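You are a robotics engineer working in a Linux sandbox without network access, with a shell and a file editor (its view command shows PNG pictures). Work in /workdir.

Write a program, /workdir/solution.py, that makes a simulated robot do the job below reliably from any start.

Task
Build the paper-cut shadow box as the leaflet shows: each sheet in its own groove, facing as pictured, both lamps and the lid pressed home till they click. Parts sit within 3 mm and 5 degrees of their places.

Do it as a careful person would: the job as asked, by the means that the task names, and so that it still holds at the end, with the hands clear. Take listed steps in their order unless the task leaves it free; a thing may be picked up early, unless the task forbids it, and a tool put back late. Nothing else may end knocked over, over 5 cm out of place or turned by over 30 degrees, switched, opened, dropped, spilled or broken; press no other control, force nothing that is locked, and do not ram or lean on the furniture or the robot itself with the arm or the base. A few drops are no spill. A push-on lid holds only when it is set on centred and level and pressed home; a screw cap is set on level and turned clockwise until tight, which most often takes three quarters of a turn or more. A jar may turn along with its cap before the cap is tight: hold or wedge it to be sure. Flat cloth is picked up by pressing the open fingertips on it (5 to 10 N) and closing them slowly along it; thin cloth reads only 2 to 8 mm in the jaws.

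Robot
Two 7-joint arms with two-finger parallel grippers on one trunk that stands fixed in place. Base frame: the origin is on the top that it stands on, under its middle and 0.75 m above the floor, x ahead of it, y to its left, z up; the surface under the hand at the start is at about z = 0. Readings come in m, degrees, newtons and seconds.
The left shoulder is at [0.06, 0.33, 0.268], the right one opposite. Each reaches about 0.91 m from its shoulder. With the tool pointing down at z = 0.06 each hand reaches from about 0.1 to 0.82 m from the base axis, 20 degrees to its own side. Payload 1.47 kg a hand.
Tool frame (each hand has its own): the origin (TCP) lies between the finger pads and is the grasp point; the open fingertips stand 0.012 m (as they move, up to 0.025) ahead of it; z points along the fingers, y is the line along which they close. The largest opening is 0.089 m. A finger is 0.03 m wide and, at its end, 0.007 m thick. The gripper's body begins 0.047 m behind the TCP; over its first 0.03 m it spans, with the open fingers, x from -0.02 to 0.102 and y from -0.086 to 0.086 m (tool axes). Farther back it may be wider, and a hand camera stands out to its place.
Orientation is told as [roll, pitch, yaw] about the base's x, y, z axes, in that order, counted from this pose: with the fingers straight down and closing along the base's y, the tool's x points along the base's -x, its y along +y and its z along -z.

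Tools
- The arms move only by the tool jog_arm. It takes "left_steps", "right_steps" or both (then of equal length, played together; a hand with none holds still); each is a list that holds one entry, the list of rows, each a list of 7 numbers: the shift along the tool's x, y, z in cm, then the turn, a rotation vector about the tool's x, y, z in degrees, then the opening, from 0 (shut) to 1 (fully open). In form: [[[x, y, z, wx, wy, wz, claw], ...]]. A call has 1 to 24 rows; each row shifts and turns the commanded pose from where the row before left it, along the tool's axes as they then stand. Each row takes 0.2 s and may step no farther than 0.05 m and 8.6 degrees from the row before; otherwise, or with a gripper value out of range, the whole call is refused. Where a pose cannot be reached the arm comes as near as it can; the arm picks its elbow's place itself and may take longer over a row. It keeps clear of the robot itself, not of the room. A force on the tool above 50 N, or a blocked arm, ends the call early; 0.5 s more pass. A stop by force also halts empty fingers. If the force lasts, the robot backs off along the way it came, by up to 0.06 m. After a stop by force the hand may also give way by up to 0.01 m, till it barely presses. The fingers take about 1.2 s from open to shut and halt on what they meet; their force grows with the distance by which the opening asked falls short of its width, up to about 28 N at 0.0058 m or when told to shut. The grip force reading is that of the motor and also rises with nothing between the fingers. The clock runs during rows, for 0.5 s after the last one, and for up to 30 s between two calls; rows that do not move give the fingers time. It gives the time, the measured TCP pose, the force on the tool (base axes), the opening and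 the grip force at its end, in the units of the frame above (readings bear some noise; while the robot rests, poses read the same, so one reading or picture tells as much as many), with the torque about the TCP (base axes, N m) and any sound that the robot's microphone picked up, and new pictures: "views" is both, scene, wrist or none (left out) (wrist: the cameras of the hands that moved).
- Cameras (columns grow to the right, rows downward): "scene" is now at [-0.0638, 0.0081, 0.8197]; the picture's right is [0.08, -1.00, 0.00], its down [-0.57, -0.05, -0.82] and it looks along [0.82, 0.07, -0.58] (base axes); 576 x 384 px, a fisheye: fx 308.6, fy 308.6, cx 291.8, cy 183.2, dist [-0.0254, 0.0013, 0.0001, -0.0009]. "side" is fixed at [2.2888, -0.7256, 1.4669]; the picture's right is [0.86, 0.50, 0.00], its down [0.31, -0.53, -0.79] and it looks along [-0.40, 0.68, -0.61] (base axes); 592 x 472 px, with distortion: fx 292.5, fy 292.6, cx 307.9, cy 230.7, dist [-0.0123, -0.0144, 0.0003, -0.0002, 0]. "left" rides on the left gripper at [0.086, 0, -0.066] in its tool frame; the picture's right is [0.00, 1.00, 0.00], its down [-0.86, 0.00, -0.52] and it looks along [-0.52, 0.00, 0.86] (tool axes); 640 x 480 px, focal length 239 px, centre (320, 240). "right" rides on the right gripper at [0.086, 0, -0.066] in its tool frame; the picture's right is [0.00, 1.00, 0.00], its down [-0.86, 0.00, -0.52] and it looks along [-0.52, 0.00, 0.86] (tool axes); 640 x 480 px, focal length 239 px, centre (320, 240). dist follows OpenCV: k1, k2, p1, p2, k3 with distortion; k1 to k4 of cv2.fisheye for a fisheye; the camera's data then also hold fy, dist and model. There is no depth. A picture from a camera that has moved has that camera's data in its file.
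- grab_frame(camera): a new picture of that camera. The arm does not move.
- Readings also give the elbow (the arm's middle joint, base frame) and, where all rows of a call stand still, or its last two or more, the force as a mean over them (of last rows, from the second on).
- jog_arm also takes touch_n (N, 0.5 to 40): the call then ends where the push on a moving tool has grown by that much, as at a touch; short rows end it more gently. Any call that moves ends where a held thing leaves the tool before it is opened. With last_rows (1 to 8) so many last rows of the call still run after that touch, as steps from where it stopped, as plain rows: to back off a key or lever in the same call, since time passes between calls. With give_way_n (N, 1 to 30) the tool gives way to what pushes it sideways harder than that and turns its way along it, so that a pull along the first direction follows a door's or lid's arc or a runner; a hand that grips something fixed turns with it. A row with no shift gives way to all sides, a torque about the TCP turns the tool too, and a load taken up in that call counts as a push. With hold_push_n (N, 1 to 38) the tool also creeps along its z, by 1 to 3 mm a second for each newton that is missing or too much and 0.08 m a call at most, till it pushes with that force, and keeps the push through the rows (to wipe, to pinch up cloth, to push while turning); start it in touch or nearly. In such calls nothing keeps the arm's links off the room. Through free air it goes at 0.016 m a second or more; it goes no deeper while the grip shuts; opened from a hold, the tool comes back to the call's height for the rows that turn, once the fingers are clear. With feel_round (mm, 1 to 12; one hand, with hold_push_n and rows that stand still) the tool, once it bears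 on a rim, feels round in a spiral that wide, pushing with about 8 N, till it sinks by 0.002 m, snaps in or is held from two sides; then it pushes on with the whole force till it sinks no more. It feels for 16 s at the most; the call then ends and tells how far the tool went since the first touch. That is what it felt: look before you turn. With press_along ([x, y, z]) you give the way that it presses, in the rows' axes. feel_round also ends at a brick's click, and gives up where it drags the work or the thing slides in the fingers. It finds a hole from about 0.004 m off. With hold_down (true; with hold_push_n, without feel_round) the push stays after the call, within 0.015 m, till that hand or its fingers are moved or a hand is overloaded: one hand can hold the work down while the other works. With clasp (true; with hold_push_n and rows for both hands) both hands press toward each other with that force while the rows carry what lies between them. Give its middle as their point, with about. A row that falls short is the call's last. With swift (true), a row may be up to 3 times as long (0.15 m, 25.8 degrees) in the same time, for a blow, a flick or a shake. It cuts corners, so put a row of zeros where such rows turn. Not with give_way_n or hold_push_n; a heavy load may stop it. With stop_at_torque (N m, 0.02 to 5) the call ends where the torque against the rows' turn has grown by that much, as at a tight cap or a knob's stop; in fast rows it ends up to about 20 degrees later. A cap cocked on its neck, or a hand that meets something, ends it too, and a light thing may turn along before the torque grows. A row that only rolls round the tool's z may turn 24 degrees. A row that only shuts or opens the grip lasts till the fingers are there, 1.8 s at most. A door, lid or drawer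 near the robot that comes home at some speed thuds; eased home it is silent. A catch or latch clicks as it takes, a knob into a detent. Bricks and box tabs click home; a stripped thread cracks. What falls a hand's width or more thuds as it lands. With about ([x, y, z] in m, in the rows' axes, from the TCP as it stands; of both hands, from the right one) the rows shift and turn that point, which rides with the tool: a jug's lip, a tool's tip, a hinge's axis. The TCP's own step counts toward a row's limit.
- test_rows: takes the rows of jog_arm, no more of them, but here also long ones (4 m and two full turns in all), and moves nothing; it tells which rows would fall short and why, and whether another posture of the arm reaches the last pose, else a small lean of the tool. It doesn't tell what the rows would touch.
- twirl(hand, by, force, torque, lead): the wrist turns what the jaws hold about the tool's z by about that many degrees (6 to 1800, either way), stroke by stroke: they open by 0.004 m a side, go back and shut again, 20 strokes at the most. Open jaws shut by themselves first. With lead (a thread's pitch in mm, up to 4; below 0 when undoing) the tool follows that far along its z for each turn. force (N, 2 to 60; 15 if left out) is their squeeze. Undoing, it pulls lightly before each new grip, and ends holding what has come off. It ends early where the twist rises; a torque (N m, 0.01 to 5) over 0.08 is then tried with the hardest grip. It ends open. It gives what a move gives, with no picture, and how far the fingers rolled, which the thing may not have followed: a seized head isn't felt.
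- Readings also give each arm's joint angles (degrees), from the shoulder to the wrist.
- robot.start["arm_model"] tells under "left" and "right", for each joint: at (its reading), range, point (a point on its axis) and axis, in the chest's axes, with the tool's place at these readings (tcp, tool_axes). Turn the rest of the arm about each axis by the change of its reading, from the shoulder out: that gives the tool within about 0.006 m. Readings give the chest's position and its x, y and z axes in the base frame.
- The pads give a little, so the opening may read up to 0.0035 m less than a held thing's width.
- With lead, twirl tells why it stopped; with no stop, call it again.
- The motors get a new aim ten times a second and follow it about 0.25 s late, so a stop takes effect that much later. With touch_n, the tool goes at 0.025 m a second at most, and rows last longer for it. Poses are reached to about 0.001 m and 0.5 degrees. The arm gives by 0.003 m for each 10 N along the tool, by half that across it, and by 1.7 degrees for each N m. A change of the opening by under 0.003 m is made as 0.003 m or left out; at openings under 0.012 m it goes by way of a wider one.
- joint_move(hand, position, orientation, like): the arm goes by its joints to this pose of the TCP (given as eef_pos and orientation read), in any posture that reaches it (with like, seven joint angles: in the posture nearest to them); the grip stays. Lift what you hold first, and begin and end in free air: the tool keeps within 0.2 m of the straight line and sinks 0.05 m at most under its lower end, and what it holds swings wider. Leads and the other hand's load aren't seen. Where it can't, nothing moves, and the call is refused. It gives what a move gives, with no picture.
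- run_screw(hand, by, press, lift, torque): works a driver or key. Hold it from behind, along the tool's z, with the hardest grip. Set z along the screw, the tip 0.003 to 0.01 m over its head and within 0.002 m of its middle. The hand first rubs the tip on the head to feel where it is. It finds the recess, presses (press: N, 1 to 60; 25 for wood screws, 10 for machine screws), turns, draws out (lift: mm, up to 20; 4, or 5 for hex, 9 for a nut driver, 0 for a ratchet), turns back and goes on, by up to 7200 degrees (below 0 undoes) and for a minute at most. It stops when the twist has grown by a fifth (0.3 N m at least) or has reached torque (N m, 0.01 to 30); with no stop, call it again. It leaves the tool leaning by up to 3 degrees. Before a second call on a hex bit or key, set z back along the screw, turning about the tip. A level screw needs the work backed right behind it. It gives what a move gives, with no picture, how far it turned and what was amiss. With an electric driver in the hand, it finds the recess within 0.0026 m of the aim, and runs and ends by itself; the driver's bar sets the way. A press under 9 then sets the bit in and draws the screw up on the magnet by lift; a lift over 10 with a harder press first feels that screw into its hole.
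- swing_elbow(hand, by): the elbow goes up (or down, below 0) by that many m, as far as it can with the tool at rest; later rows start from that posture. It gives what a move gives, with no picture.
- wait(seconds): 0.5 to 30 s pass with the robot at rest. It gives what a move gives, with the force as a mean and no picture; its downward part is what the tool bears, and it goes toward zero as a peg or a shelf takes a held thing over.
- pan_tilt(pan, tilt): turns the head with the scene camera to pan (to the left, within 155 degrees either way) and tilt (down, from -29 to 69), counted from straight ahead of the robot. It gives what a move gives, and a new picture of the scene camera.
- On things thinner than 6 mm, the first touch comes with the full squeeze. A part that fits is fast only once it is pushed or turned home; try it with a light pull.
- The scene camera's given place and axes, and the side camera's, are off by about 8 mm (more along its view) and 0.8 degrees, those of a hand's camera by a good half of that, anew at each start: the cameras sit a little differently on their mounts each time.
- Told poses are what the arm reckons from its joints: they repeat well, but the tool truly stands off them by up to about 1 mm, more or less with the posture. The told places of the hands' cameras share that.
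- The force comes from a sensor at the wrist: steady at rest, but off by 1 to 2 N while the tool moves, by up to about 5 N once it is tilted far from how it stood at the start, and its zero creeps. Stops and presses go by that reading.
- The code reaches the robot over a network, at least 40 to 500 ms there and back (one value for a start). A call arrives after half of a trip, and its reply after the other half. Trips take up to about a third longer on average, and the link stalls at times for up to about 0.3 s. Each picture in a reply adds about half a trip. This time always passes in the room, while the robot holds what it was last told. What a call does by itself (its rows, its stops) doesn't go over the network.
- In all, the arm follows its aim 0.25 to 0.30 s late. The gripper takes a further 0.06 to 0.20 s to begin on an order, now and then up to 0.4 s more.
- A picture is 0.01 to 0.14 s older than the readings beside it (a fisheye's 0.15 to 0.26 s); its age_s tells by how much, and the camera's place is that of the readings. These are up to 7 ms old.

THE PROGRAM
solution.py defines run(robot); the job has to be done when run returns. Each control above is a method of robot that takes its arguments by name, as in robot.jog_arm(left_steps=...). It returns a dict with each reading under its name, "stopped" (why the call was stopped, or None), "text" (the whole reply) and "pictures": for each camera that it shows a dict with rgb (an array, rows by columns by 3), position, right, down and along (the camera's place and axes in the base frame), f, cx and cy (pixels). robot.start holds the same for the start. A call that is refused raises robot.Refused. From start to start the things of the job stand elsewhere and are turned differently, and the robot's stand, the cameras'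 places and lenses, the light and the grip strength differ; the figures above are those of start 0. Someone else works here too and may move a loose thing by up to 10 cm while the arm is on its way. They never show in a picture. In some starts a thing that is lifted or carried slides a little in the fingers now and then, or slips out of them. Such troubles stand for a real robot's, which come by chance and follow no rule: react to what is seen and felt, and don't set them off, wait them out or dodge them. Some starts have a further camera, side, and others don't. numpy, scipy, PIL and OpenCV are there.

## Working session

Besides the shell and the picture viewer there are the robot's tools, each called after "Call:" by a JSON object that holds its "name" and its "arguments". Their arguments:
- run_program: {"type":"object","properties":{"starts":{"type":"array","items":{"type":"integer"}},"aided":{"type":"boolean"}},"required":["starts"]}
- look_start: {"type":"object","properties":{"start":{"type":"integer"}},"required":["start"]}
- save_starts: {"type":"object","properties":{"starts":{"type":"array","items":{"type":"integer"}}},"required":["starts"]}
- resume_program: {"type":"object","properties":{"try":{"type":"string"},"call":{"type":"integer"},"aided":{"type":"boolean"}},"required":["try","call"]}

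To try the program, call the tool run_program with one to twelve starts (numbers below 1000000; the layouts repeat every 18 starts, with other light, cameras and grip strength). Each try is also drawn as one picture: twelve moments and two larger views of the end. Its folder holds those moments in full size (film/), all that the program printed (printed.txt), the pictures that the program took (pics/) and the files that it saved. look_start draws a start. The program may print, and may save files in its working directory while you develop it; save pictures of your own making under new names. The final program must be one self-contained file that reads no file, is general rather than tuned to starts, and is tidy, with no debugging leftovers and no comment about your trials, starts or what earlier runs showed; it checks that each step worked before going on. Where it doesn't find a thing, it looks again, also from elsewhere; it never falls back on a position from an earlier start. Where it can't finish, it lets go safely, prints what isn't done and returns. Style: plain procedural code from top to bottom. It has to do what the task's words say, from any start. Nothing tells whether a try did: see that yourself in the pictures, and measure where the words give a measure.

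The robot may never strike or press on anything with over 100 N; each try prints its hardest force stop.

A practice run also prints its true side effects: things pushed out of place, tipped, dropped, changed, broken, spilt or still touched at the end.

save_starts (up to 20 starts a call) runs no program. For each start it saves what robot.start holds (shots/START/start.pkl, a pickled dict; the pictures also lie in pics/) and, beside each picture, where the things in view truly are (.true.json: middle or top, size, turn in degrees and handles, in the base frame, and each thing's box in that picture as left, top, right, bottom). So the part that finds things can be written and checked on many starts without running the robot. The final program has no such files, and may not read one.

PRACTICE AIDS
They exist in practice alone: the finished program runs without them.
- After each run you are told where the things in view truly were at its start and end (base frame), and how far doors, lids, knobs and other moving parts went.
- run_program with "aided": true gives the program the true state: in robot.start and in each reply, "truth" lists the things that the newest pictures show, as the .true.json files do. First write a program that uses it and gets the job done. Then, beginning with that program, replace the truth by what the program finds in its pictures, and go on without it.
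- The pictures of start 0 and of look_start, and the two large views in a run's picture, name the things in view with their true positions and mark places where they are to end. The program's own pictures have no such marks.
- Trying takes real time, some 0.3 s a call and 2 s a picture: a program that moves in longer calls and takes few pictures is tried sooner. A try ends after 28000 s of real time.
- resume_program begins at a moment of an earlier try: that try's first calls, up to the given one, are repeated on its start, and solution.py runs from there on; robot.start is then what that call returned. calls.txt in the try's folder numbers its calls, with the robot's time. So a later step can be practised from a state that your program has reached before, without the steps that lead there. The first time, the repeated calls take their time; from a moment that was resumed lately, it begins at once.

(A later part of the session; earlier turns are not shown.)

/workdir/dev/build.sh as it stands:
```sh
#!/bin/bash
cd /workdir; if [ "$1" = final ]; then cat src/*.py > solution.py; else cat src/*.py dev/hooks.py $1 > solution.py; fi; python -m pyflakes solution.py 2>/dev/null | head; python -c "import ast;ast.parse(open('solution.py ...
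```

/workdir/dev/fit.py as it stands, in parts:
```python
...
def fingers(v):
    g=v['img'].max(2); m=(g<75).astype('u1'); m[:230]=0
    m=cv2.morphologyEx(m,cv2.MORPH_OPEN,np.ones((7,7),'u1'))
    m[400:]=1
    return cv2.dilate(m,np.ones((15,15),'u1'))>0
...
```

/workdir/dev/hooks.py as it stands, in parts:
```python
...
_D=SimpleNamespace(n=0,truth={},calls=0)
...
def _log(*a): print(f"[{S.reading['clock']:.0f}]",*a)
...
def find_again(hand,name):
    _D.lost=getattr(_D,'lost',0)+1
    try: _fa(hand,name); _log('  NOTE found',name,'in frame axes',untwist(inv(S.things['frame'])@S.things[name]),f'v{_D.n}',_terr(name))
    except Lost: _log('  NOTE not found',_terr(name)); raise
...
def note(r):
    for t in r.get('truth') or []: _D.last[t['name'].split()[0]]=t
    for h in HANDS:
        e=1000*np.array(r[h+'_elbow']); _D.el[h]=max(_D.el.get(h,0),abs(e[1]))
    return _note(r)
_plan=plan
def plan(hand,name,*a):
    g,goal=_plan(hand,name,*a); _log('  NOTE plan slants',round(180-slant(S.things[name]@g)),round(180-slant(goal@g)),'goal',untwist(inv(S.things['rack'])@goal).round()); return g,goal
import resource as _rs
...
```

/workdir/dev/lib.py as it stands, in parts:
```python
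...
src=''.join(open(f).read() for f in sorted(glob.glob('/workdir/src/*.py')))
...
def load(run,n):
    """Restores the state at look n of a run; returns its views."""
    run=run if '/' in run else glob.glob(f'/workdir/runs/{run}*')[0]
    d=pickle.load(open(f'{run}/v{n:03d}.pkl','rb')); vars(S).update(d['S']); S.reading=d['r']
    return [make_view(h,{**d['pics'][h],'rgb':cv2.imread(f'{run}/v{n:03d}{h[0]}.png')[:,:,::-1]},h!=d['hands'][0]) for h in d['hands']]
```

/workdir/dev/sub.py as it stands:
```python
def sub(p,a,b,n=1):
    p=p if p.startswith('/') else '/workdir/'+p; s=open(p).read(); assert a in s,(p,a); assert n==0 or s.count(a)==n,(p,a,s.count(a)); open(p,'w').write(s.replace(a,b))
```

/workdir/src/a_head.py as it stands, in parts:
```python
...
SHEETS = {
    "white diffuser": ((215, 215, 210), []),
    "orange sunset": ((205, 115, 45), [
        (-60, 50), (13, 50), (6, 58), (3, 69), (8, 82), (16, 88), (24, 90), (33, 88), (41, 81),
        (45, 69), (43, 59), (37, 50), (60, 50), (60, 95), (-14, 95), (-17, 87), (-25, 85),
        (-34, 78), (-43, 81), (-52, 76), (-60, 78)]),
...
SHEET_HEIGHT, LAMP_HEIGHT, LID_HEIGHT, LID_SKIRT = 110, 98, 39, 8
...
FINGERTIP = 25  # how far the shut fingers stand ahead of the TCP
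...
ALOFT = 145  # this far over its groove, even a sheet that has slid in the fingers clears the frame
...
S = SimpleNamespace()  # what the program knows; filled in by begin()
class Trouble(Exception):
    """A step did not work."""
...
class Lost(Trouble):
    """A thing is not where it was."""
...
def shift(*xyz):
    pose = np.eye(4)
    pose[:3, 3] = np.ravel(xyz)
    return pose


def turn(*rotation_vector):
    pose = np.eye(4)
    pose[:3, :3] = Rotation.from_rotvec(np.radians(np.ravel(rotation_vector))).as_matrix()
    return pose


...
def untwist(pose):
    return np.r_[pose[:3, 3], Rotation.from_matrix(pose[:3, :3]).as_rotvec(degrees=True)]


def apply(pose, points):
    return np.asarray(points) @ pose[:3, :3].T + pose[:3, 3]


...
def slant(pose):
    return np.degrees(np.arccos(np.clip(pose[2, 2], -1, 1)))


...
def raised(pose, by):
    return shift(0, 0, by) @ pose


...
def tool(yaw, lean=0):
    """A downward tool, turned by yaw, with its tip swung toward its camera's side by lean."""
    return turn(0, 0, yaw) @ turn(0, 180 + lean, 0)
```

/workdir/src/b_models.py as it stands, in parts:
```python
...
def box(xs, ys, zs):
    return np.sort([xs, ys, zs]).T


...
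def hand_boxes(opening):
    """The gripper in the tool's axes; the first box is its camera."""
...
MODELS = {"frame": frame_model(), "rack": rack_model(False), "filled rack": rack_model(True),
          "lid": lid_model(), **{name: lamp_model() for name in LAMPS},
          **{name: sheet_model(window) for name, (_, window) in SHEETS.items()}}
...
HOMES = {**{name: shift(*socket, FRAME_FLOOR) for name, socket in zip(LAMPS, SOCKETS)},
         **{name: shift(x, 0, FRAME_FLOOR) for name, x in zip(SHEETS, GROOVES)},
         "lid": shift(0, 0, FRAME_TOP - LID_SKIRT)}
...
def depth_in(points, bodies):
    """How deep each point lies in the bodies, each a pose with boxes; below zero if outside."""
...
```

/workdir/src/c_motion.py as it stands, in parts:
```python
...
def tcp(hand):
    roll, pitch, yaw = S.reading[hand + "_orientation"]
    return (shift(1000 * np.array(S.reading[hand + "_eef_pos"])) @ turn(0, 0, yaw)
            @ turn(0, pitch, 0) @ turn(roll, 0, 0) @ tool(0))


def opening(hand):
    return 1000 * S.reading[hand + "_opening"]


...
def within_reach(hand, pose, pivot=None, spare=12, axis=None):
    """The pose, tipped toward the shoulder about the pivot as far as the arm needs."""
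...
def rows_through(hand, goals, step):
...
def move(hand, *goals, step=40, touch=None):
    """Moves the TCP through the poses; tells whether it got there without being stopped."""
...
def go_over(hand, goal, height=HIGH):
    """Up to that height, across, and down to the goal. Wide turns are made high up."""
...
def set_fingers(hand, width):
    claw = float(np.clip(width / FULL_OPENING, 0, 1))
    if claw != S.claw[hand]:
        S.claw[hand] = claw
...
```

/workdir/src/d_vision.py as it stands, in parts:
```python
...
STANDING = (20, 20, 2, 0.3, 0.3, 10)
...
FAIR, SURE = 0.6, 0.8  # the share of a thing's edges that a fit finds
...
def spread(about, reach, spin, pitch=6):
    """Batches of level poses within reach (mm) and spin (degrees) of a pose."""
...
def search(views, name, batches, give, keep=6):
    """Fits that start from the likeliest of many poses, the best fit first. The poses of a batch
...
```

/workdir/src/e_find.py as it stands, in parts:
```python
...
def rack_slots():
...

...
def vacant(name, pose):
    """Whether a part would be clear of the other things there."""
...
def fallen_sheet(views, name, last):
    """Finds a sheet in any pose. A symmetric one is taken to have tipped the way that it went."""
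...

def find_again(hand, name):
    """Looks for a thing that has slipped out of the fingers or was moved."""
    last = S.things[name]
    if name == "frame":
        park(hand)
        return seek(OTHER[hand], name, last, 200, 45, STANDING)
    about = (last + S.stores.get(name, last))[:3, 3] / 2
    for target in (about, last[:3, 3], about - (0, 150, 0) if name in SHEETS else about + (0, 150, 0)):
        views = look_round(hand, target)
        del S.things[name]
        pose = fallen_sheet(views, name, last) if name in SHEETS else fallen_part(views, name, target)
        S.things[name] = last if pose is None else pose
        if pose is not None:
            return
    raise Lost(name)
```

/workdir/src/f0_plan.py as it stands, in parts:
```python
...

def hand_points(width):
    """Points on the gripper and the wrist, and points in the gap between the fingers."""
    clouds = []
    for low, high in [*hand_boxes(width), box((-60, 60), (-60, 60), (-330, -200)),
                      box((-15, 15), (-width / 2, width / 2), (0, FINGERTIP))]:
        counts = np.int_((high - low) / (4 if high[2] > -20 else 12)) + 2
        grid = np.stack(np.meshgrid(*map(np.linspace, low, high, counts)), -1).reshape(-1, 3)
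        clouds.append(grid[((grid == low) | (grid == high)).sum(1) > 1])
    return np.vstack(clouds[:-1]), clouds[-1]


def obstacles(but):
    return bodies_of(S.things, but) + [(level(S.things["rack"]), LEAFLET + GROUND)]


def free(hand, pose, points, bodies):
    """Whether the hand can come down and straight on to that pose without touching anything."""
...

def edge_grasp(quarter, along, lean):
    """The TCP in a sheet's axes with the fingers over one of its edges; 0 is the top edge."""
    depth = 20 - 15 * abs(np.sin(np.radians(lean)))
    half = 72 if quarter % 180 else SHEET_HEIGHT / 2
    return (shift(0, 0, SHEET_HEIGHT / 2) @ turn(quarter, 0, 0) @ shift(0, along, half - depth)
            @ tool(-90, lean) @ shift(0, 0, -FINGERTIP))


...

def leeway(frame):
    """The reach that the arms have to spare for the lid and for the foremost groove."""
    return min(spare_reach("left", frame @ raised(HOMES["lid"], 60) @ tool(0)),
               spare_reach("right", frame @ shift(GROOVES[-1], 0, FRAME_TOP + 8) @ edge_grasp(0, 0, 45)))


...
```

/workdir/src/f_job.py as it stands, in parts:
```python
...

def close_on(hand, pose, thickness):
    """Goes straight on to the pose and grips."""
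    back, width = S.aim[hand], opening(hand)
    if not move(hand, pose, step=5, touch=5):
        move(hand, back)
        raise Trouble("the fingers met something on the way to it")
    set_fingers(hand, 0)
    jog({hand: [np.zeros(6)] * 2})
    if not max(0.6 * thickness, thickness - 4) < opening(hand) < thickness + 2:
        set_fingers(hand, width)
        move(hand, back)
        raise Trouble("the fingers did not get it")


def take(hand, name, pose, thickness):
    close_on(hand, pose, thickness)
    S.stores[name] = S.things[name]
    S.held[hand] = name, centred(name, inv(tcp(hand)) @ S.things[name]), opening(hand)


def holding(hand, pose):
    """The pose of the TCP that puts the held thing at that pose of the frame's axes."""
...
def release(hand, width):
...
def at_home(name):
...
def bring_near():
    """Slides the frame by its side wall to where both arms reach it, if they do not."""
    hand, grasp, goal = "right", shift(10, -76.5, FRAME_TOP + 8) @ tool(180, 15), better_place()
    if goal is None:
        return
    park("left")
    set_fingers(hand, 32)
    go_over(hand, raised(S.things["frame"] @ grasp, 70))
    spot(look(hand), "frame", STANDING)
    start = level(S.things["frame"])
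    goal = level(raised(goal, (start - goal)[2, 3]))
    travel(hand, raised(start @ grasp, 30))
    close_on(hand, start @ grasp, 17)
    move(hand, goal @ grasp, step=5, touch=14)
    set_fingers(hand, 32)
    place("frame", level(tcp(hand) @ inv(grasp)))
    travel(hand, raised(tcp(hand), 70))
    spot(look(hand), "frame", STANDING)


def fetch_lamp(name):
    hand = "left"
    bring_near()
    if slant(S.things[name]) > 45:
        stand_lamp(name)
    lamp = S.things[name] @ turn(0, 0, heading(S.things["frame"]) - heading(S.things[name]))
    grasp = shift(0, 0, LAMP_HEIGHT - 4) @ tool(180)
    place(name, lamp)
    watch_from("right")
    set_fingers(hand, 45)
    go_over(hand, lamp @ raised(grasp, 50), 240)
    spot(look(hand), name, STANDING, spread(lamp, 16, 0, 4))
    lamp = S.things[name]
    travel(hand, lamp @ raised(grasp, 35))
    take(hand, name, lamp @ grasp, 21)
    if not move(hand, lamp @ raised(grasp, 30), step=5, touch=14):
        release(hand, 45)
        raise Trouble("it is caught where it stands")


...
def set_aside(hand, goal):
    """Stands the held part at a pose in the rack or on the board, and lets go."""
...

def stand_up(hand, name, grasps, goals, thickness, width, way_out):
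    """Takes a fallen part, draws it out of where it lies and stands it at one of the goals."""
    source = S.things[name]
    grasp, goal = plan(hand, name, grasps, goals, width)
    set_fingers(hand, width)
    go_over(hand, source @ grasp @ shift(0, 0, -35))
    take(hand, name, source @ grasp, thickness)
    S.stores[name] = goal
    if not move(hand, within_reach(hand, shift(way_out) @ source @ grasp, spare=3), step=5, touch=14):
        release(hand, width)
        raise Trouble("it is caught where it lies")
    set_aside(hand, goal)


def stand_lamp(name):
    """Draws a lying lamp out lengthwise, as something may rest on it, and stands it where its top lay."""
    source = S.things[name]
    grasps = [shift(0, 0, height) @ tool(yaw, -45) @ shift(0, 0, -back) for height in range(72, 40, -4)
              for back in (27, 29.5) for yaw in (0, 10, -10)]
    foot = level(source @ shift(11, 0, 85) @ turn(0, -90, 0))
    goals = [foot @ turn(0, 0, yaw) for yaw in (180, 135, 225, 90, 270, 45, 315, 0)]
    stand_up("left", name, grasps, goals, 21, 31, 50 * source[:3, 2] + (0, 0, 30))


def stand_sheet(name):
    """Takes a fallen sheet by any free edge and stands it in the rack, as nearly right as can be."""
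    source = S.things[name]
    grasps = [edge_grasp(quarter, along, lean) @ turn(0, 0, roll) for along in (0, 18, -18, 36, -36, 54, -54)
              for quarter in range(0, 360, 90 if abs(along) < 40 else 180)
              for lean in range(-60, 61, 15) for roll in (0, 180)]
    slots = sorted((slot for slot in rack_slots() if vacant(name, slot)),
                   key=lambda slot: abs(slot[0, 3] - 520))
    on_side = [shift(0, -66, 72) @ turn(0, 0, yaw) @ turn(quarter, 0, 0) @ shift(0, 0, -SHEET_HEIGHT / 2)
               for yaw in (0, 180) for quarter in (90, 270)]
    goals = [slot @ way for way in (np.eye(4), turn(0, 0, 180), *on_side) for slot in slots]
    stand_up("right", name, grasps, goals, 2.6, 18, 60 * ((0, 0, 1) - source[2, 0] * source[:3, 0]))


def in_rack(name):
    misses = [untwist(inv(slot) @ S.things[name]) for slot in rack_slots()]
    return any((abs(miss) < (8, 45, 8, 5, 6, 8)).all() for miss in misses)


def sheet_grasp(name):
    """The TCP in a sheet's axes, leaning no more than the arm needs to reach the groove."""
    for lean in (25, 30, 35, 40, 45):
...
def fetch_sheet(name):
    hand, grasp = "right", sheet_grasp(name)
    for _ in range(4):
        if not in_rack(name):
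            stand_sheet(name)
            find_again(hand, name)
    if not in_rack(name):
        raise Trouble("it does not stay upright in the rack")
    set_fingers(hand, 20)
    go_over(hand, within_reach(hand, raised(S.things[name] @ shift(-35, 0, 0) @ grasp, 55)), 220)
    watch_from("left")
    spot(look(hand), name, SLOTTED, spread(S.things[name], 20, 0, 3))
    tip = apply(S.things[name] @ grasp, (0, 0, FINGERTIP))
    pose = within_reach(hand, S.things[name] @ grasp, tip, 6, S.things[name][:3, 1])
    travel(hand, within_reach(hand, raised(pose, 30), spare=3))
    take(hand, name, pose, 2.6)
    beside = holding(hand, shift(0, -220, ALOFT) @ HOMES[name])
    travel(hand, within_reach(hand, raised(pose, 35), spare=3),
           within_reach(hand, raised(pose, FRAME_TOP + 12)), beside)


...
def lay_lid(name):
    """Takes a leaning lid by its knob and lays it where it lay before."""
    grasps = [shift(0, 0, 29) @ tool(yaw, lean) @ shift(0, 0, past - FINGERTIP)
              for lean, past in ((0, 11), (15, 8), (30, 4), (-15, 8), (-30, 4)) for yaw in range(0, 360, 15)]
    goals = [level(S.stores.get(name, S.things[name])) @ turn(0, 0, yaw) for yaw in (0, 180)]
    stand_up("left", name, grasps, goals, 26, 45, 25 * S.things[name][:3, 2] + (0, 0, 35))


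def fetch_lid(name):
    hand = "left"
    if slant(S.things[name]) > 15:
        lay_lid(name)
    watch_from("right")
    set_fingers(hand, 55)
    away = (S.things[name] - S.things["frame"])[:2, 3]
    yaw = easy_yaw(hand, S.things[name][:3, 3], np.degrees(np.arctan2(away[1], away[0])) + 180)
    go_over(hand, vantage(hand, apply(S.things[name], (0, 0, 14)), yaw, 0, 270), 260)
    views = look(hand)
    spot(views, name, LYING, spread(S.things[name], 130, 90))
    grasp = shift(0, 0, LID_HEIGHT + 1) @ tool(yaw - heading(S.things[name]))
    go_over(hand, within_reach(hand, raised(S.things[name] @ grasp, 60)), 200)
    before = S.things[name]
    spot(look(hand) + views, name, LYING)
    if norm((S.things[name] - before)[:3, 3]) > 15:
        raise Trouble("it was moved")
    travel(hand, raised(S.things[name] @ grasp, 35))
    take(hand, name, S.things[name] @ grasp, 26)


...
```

View /tmp/m24.png

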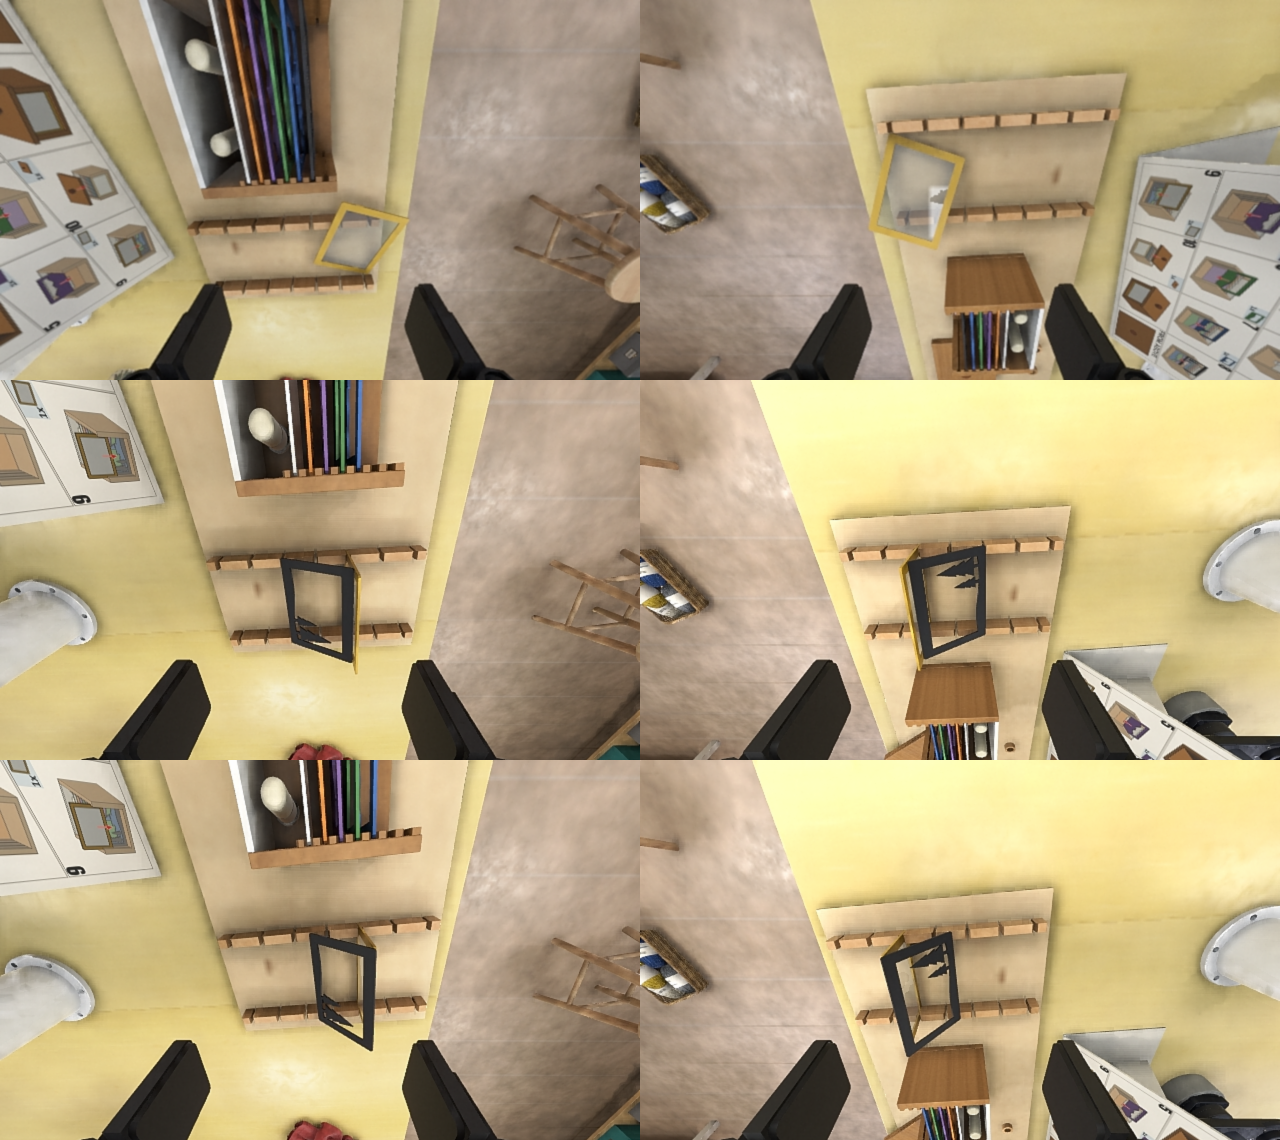

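```bash
cd /workdir && cp -r src /tmp/src_036 && python - <<'EOF'
import sys; sys.path.insert(0,'dev')
from sub import sub
P='src/f0_plan.py'; s=open(P).read()
a=s.index('def hand_points'); b=s.index('def obstacles')
s=s[:a]+'''def wireframe(low, high, pitch=4):
    """Points along the edges of a box."""
    counts = np.int_((high - low) / pitch) + 2
    grid = np.stack(np.meshgrid(*map(np.linspace, low, high, counts)), -1).reshape(-1, 3)
    return grid[((grid == low) | (grid == high)).sum(1) > 1]


def hand_points(width):
    """Points on the gripper and the wrist, and points in the gap between the fingers."""
    boxes = [*hand_boxes(width), box((-60, 60), (-60, 60), (-330, -200))]
    return (np.vstack([wireframe(low, high, 4 if high[2] > -20 else 12) for low, high in boxes]),
            wireframe(*box((-15, 15), (-width / 2, width / 2), (0, FINGERTIP))))


'''+s[b:]
a=s.index('def edge_grasp'); b=s.index('def leeway')
s=s[:a]+'''def edge_axes(quarter):
    """Axes on the middle of a sheet's edge, z pointing out of it; 0 is the top edge."""
    half = 72 if quarter % 180 else SHEET_HEIGHT / 2
    return shift(0, 0, SHEET_HEIGHT / 2) @ turn(quarter, 0, 0) @ shift(0, 0, half)


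def edge_grasp(quarter, along, lean, depth=20):
    """The TCP in a sheet's axes with the fingers over one of its edges."""
    depth -= 15 * abs(np.sin(np.radians(lean)))
    return edge_axes(quarter) @ shift(0, along, -depth) @ tool(-90, lean) @ shift(0, 0, -FINGERTIP)


def plain(grasp, width):
    """A way to take a thing: the opening, the TCP's poses in the thing's axes, the final grasp."""
    return SimpleNamespace(width=width, poses=[grasp], grasp=grasp)


def scoop(grasp, quarter, tilt):
    """A way to take a lying sheet: one finger goes under an edge and tilts it up about the far one."""
    hinge = edge_axes(quarter + 180) @ turn(180, 0, 0)
    lifts = [hinge @ turn(0, tilt * part, 0) @ inv(hinge) for part in (0, 0.5, 1)]
    edge, up = edge_axes(quarter)[:3, 3], np.sign(tilt) * lifts[-1][:3, 0]
    poses = [shift(apply(lift, edge) - apply(lifts[-1], edge) + over * up) @ lifts[-1] @ grasp
             for lift, over in zip(lifts, (10.5, 8, 0))]
    return SimpleNamespace(width=30, poses=poses, grasp=grasp)


def plan(hand, name, ways, goals):
    """The most upright free way that serves for the first goal that can be served at all."""
    source, others = S.things[name], obstacles(name)
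    shapes = {width: hand_points(width) for width in {way.width for way in ways}}
    ways = [way for way in ways
            if all(depth_in(apply(source @ pose, shapes[way.width][1]), others).max() < -2 for pose in way.poses)
            and free(hand, source @ way.poses[0], shapes[way.width][0], obstacles(None))
            and all(free(hand, source @ pose, shapes[way.width][0], others) for pose in way.poses[2:])]
    for goal in goals:
        ranks = [min(slant(source @ way.poses[0]), slant(goal @ way.grasp)) // 10 - len(way.poses) for way in ways]
        for way in (ways[i] for i in np.argsort(np.negative(ranks), kind="stable")):
            if slant(goal @ way.grasp) > 115 and free(hand, goal @ way.grasp, shapes[way.width][0], others):
                return way, goal
    raise Trouble("the fingers cannot get at it where it lies")


def way_out(hand, shifts):
    """Of these shifts, the one on which the hand and what it holds brush past the least."""
    name = S.held[hand][0]
    points = np.vstack([apply(S.things[name], wireframe(*MODELS[name].boxes[0])),
                        apply(tcp(hand), hand_points(opening(hand))[0])])
    parts = np.linspace(0.1, 1, 16)[:, None, None]
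    return min(shifts, key=lambda way: np.sum(depth_in(points + parts * way, obstacles(name)) > -1))


'''+s[b:]
open(P,'w').write(s)

P='src/f_job.py'
sub(P,'''def close_on(hand, pose, thickness):
    """Goes straight on to the pose and grips."""
    back, width = S.aim[hand], opening(hand)
    if not move(hand, pose, step=5, touch=5):''','''def close_on(hand, thickness, *poses):
    """Goes straight on through the poses and grips."""
    back, width = S.aim[hand], opening(hand)
    if not move(hand, *poses, step=5, touch=5):''',1)
sub(P,'''def take(hand, name, pose, thickness):
    close_on(hand, pose, thickness)
''','''def take(hand, name, thickness, *poses):
    close_on(hand, thickness, *poses)
''',1)
sub(P,'close_on(hand, start @ grasp, 17)','close_on(hand, 17, start @ grasp)',1)
sub(P,'take(hand, name, lamp @ grasp, 21)','take(hand, name, 21, lamp @ grasp)',1)
sub(P,'take(hand, name, pose, 2.6)','take(hand, name, 2.6, pose)',1)
sub(P,'take(hand, name, S.things[name] @ grasp, 26)','take(hand, name, 26, S.things[name] @ grasp)',1)
s=open(P).read()
a=s.index('def stand_up'); b=s.index('def stand_lamp')
s=s[:a]+'''def stand_up(hand, name, ways, goals, thickness, shifts):
    """Takes a fallen part, draws it out by one of the shifts and stands it at one of the goals."""
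    way, goal = plan(hand, name, ways, goals)
    poses = [S.things[name] @ pose for pose in way.poses]
    set_fingers(hand, way.width)
    go_over(hand, poses[0] @ shift(0, 0, -35))
    S.things[name] = poses[-1] @ inv(way.grasp)
    take(hand, name, thickness, *poses)
    S.stores[name] = goal
    out = within_reach(hand, shift(way_out(hand, shifts)) @ poses[-1], spare=3)
    if not move(hand, out, step=5, touch=7 if name in SHEETS else 14):
        release(hand, way.width)
        move(hand, tcp(hand) @ shift(0, 0, -35))
        raise Trouble("it is caught where it lies")
    set_aside(hand, goal)


'''+s[b:]
a=s.index('def stand_sheet'); b=s.index('def in_rack')
s=s[:a]+'''def stand_sheet(name):
    """Takes a fallen sheet by any free edge and stands it in the rack, as nearly right as can be."""
    face = S.things[name][:3, 0] * np.sign(S.things[name][2, 0])
    holds = [(quarter, along, turn(0, 0, roll)) for along in (0, 18, -18, 36, -36, 54, -54)
             for quarter in range(0, 360, 90 if abs(along) < 40 else 180) for roll in (0, 180)]
    ways = [plain(edge_grasp(quarter, along, lean) @ roll, 18)
            for quarter, along, roll in holds for lean in range(-60, 61, 15)]
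    if face[2] > 0.8:
        ways += [scoop(edge_grasp(quarter, along, lean, depth) @ roll, quarter, tilt * np.sign(S.things[name][2, 0]))
                 for depth, tilt in ((20, 30), (20, 42), (13, 30), (13, 42), (13, 54))
                 for quarter, along, roll in holds for lean in ((0, 30, -30) if depth > 15 else (0,))]
    slots = sorted((slot for slot in rack_slots() if vacant(name, slot)),
                   key=lambda slot: abs(slot[0, 3] - 520))
    stands = [shift(0, y, z) @ turn(0, 0, yaw) @ turn(quarter, 0, 0) @ shift(0, 0, -SHEET_HEIGHT / 2)
              for quarter, y, z in ((0, 0, 55), (90, -66, 72), (270, -66, 72), (180, 0, 55)) for yaw in (0, 180)]
    up = np.array((0, 0, 60))
    stand_up("right", name, ways, [slot @ stand for stand in stands for slot in slots], 2.6,
             [up, up + 30 * face, up - 60 * face[2] * face + (0, 0, 1)])


'''+s[b:]
open(P,'w').write(s)
sub(P,'''    grasps = [shift(0, 0, height) @ tool(yaw, -45) @ shift(0, 0, -back) for height in range(72, 40, -4)
              for back in (27, 29.5) for yaw in (0, 10, -10)]
''','''    ways = [plain(shift(0, 0, height) @ tool(yaw, -45) @ shift(0, 0, -back), 31)
            for height in range(72, 40, -4) for back in (27, 29.5) for yaw in (0, 10, -10)]
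''',1)
sub(P,'stand_up("left", name, grasps, goals, 21, 31, 50 * source[:3, 2] + (0, 0, 30))','stand_up("left", name, ways, goals, 21, [50 * source[:3, 2] + (0, 0, 30)])',1)
sub(P,'''    grasps = [shift(0, 0, 29) @ tool(yaw, lean) @ shift(0, 0, past - FINGERTIP)
              for lean, past in''','''    ways = [plain(shift(0, 0, 29) @ tool(yaw, lean) @ shift(0, 0, past - FINGERTIP), 45)
            for lean, past in''',1)
sub(P,'stand_up("left", name, grasps, goals, 26, 45, 25 * S.things[name][:3, 2] + (0, 0, 35))','stand_up("left", name, ways, goals, 26, [25 * S.things[name][:3, 2] + (0, 0, 35)])',1)

P='src/e_find.py'
sub(P,'''def find_again(hand, name):''','''def follow_board(views):
    """Finds the rack anew; if the board has slid, all that stands on it has gone along."""
    before = S.things["rack"]
    rack, share = search(views, "rack", spread(before, 20, 6, 4), STANDING)[0]
    if share > FAIR:
        S.things = {name: rack @ inv(before) @ pose for name, pose in S.things.items()}


def find_again(hand, name):''',1)
sub(P,'''        del S.things[name]
        pose = fallen_sheet''','''        del S.things[name]
        if name in SHEETS:
            follow_board(views)
        pose = fallen_sheet''',1)
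sub('dev/hooks.py','''    g,goal=_plan(hand,name,*a); _log('  NOTE plan slants',round(180-slant(S.things[name]@g)),round(180-slant(goal@g)),'goal',untwist(inv(S.things['rack'])@goal).round()); return g,goal''',
'''    t=_tm.process_time(); w,goal=_plan(hand,name,*a); _log('  NOTE plan','scoop' if len(w.poses)>1 else 'plain',round(180-slant(S.things[name]@w.poses[0])),round(180-slant(goal@w.grasp)),'goal',untwist(inv(S.things['rack'])@goal).round(),f'{_tm.process_time()-t:.0f}s'); return w,goal''',1)
EOF
cat > dev/t25.py <<'EOF'
from lib import *
import re,lib
def su(hand,name,ways,goals,th,shifts):
    t=time.process_time(); w,goal=plan(hand,name,ways,goals); src=S.things[name]
    print('    plan',len(w.poses),'slants',round(180-slant(src@w.poses[0])),round(180-slant(goal@w.grasp)),'tip',apply(w.grasp,(0,0,25)).round(),'goal',untwist(inv(S.things['rack'])@goal).round(),f'{time.process_time()-t:.0f}s')
lib.stand_up=su
for run in sorted(glob.glob('/workdir/runs/03[0-6]_*')):
    if not os.path.exists(run+'/log.txt'): continue
    seen=[]
    for name,v in re.findall(r'NOTE found (\w+ \w+) in frame axes.*? v(\d+)',open(run+'/log.txt').read()):
        if name not in SHEETS: continue
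        v=int(v); views=[load(run,n)[0] for n in range(v-3,v+1)]; last=S.things.pop(name); r0=S.things['rack']
        follow_board(views); d=untwist(inv(r0)@S.things['rack'])
        p=fallen_sheet(views,name,last)
        if p is None: print(run[-11:],name,v,'NONE'); continue
        S.things[name]=p; rel=untwist(inv(S.things['rack'])@p)
        if any(norm(rel-o)<3 for o in seen): continue
        seen.append(rel)
        if in_rack(name) or at_home(name):
            if norm(d[:3])>2: print(run[-11:],name,v,'rack',d.round(1))
            continue
        print(run[-11:],name[:5],v,'rack',d[[0,1,5]].round(1),rel.round())
        try: stand_sheet(name)
        except Trouble as e: print('    ',e)
EOF
cd dev && timeout 570 python t25.py
```

```text
/030_start2 orange sunset 56 NONE
/030_start2 green 79 rack [ 0.5 -0.2  0. ] [ -89.    1.   -2.    2.   -0. -180.]
    plan 1 slants 1 0 tip [ 0.  0. 90.] goal [-90.   0.   0.  -0.  -0.  -0.] 2s
/030_start3 green 47 rack [-0.1 -0.   0. ] [ -2.   0.  -3.   1.   0. 180.]
    plan 1 slants 1 0 tip [ 0.  0. 90.] goal [ 0.  0.  0.  0. -0. -0.] 2s
/030_start3 green 57 rack [ 0.2 -0.2  0. ] [  46.    2.    0.    0.    0. -180.]
     the fingers cannot get at it where it lies
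/030_start6 orang 36 rack [0.6 0.  0. ] [ 2. -0. 18. -0.  0.  1.]
    plan 1 slants 30 30 tip [  0. -65.  91.] goal [-135.    0.    0.   -0.   -0.   -0.] 0s
/030_start6 green 52 rack [ 0.9 -0.   0. ] [ -88.    1.   -2.    2.   -0. -180.]
    plan 1 slants 1 0 tip [ 0.  0. 90.] goal [-90.   0.   0.  -0.   0.   0.] 2s
031_start10 white 26 rack [ 1.  -0.6  0.1] [-74.  10.  31.   0.   0.   0.]
    plan 1 slants 0 0 tip [ 0.  0. 90.] goal [-135.    0.   -0.   -0.    0.    0.] 2s
031_start10 green 49 rack [ 0.3 -0.4  0.1] [ 28. -12. 130. 156.  -1.   1.]
    plan 1 slants 36 30 tip [ 0. 60. 55.] goal [ -0. -11.  72.  90.   0.   0.] 2s
031_start10 green 53 rack [ 0.6 -0.2  0.1] [  4. -11.  72.  90.   2.  -3.]
    plan 1 slants 45 45 tip [  0.   0. 101.] goal [-90.  -0.   0.   0.   0.   0.] 2s
031_start12 purpl 34 rack [-0.1  0.   0. ] [ 96. 193.  13. -64.  77.  75.]
     the fingers cannot get at it where it lies
031_start13 purpl 39 rack [-0.  -0.1  0. ] [17. 18. 18. 15.  0.  1.]
    plan 1 slants 0 15 tip [ 0.  0. 94.] goal [-135.    0.    0.    0.   -0.   -0.] 2s
031_start15 orang 30 rack [ 0.3 -0.1  0.1] [  4. 196.  99. -41.  -1.  -0.]
    plan 1 slants 26 15 tip [ 0.  0. 94.] goal [ 0.  0.  0. -0.  0.  0.] 2s
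031_start15 gold  58 rack [ 0.2 -0.2  0.1] [ 67. 194.  99. -42.   1.  -0.]
    plan 1 slants 12 30 tip [ 0.  0. 98.] goal [-0.  0. -0.  0. -0. -0.] 2s
031_start16 orang 31 rack [ 0.1 -0.3  0.1] [  4.  40.  19.  18. -28.   6.]
    plan 1 slants 31 30 tip [ 0. 65. 91.] goal [-135.    0.    0.    0.   -0.    0.] 0s
031_start16 blue  51 rack [ 0.  -0.2  0.1] [ 76.  20.  19.  16. -19.   1.]
    plan 1 slants 19 15 tip [ 0. 36. 94.] goal [-90.   0.   0.  -0.  -0.   0.] 0s
031_start16 black 63 rack [ 0.1 -0.1  0. ] [54. 58. 29. 25. -7.  0.]
    plan 1 slants 12 15 tip [ 0. 18. 94.] goal [-90.   0.  -0.  -0.   0.   0.] 1s
031_start17 white 25 rack [ 0.7 -0.3  0. ] [-11.  18.  19.  15.   0.  -0.]
    plan 1 slants 1 15 tip [ 0. 18. 94.] goal [-135.   -0.    0.   -0.    0.    0.] 1s
031_start17 blue  51 rack [ 0.6 -0.3  0.1] [ 84.  19.  19.  16. -23.   3.]
    plan 1 slants 27 30 tip [ 0. 65. 91.] goal [-135.    0.    0.    0.    0.    0.] 0s
031_start17 black 63 rack [ 0.6 -0.1  0.1] [55. 58. 28. 25. -0.  1.]
    plan 1 slants 10 15 tip [ 0. 18. 94.] goal [-135.    0.    0.   -0.   -0.   -0.] 1s
/031_start8 white 25 rack [ 0.3 -0.1  0. ] [-10.  18.  19.  15.   0.  -0.]
    plan 1 slants 0 15 tip [ 0. 18. 94.] goal [-135.    0.    0.    0.   -0.    0.] 1s
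/031_start8 blue  52 rack [-0.  -0.1  0. ] [137.  -2.  15. -13.  -0.   1.]
    plan 1 slants 13 0 tip [ 0.  0. 90.] goal [ 0.  0.  0. -0.  0.  0.] 2s
/031_start8 gold  68 rack [ 0.1 -0.1  0. ] [  69. -166.   58.   90.   -0.   -0.]
    plan 1 slants 30 60 tip [  0.   0. 103.] goal [-45.   0.   0.   0.  -0.   0.] 2s
/031_start9 purpl 31 rack [0.2 0.2 0. ] [ 15.  -7. 128. 160.  -0.   0.]
    plan 1 slants 40 30 tip [ 0. 60. 55.] goal [ -0. -11.  72.  90.  -0.  -0.] 2s
/031_start9 purpl 35 rack [ 0.5 -0.   0.1] [ -1. -30.  71.  90.   0.  -0.]
    plan 1 slants 45 45 tip [  0.   0. 101.] goal [-0.  0.  0. -0.  0. -0.] 2s
36_start122 black 56 rack [ 0.4  0.1 -0. ] [-48.   0.  27.  -0.  58.  -0.]
    plan 1 slants 75 60 tip [  0. -60.  55.] goal [ 0.  0.  0. -0.  0. -0.] 1s
36_start122 black 60 rack [20.5 -1.1  2. ] [-23.  -0.  30.  -0.  41.   0.]
    plan 1 slants 58 45 tip [  0. -63.  37.] goal [   0. -121.   72.  -90.   -0.   -0.] 0s
36_start129 gold  52 rack [ 0.  -0.1  0.1] [67. 45. 29. 28. 92. -4.]
    plan 3 slants 40 30 tip [ 0. 60. 73.] goal [-45. -11.  72.  90.  -0.  -0.] 1s
```

```bash
cd /workdir && cat > dev/x_drop2.py <<'EOF'

_D.rng=None; _D.dropped=[]
_travel=travel
def travel(hand,*goals,**k):
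    """dev: lets some sheets go, on the move, on their way to the groove"""
    if _D.rng is None: _D.rng=np.random.default_rng(int(S.robot.start['pictures']['left']['rgb'].sum())+_SEED)
    name=S.held.get(hand,[None])[0]
    if name in SHEETS and len(goals)==3 and name not in _D.dropped and _D.rng.random()<_P[list(SHEETS).index(name)]:
        _D.dropped.append(name)
        first=len(rows_through(hand,goals[:2],40)); rows=rows_through(hand,goals,40)
        if _D.rng.random()<_FAR: rows=rows_through(hand,[*goals,holding(hand,raised(HOMES[name],ALOFT))],40)
        n=int(_D.rng.integers(first,len(rows)+1)); rows=(rows+[np.zeros(6)]*2)[:n+2]; grip=S.held.pop(hand)[1]
        note(S.robot.jog_arm(right_steps=[[[*map(float,r),0. if i<n-1 else .14] for i,r in enumerate(rows)]]))
        S.claw[hand]=.14; S.aim[hand]=tcp(hand); S.things[name]=tcp(hand)@grip
        _log('NOTE dropped',name,untwist(inv(S.things['rack'])@S.things[name])[:3].round())
        raise Lost(name)
    return _travel(hand,*goals,**k)
_SEED=3; _P=(.1,.1,.2,.3,.7,.8,.9); _FAR=.25
EOF
sed -i "s/'in frame axes',untwist(inv(S.things\['frame'\])@S.things\[name\]),/'in frame axes',untwist(inv(S.things['rack' if name in SHEETS else 'frame'])@S.things[name]).round(),/" dev/hooks.py
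dev/build.sh dev/x_drop2.py; cat dev/sum.py
```

```text
1706 solution.py
import sys,glob,re
# usage: sum.py run  -> the notable lines of each start's log
for d in sorted(glob.glob(f'/workdir/runs/{sys.argv[1]}_*'),key=lambda d:int(d.split('start')[-1])):
    if not glob.glob(d+'/log.txt'): print('== no log',d); continue
    L=open(d+'/log.txt').read().split('\n'); s=int(d.split('start')[-1]); print('==',s,'layout',s%18,' | '.join(x[:60] for x in L[-3:-1]))
    step=''
    for l in L:
        if re.match(r'\[\d+\] (fetch|insert)_',l): step=l.split()[2]
        m=re.search(r'spot (\w+) (\w+) \[(.*?)\] moved \[(.*?)\]',l); show=False
        if m:
            sh=[float(x) for x in m[3].split()]; mv=[float(x) for x in m[4].split()]
            show=m[2]=='False' or (max(abs(x) for x in mv[:3])>4 or max(abs(x) for x in mv[3:])>2.5) and not (m[1]=='lid' and max(abs(x) for x in mv)<9)
        else: show=any(w in l for w in ('TROUBLE','TILTED','Traceback','Error','post:','Stopped','NOTE')) or ('jog' in l and ('thud' in l or 'left the' in l or ("'touch_n': 2.5" in l) or ('stopped' in l and 'touch_n' not in l) or 'short' in l))
        if show: print('  ',step,l[:int(sys.argv[2]) if len(sys.argv)>2 else 170])
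```

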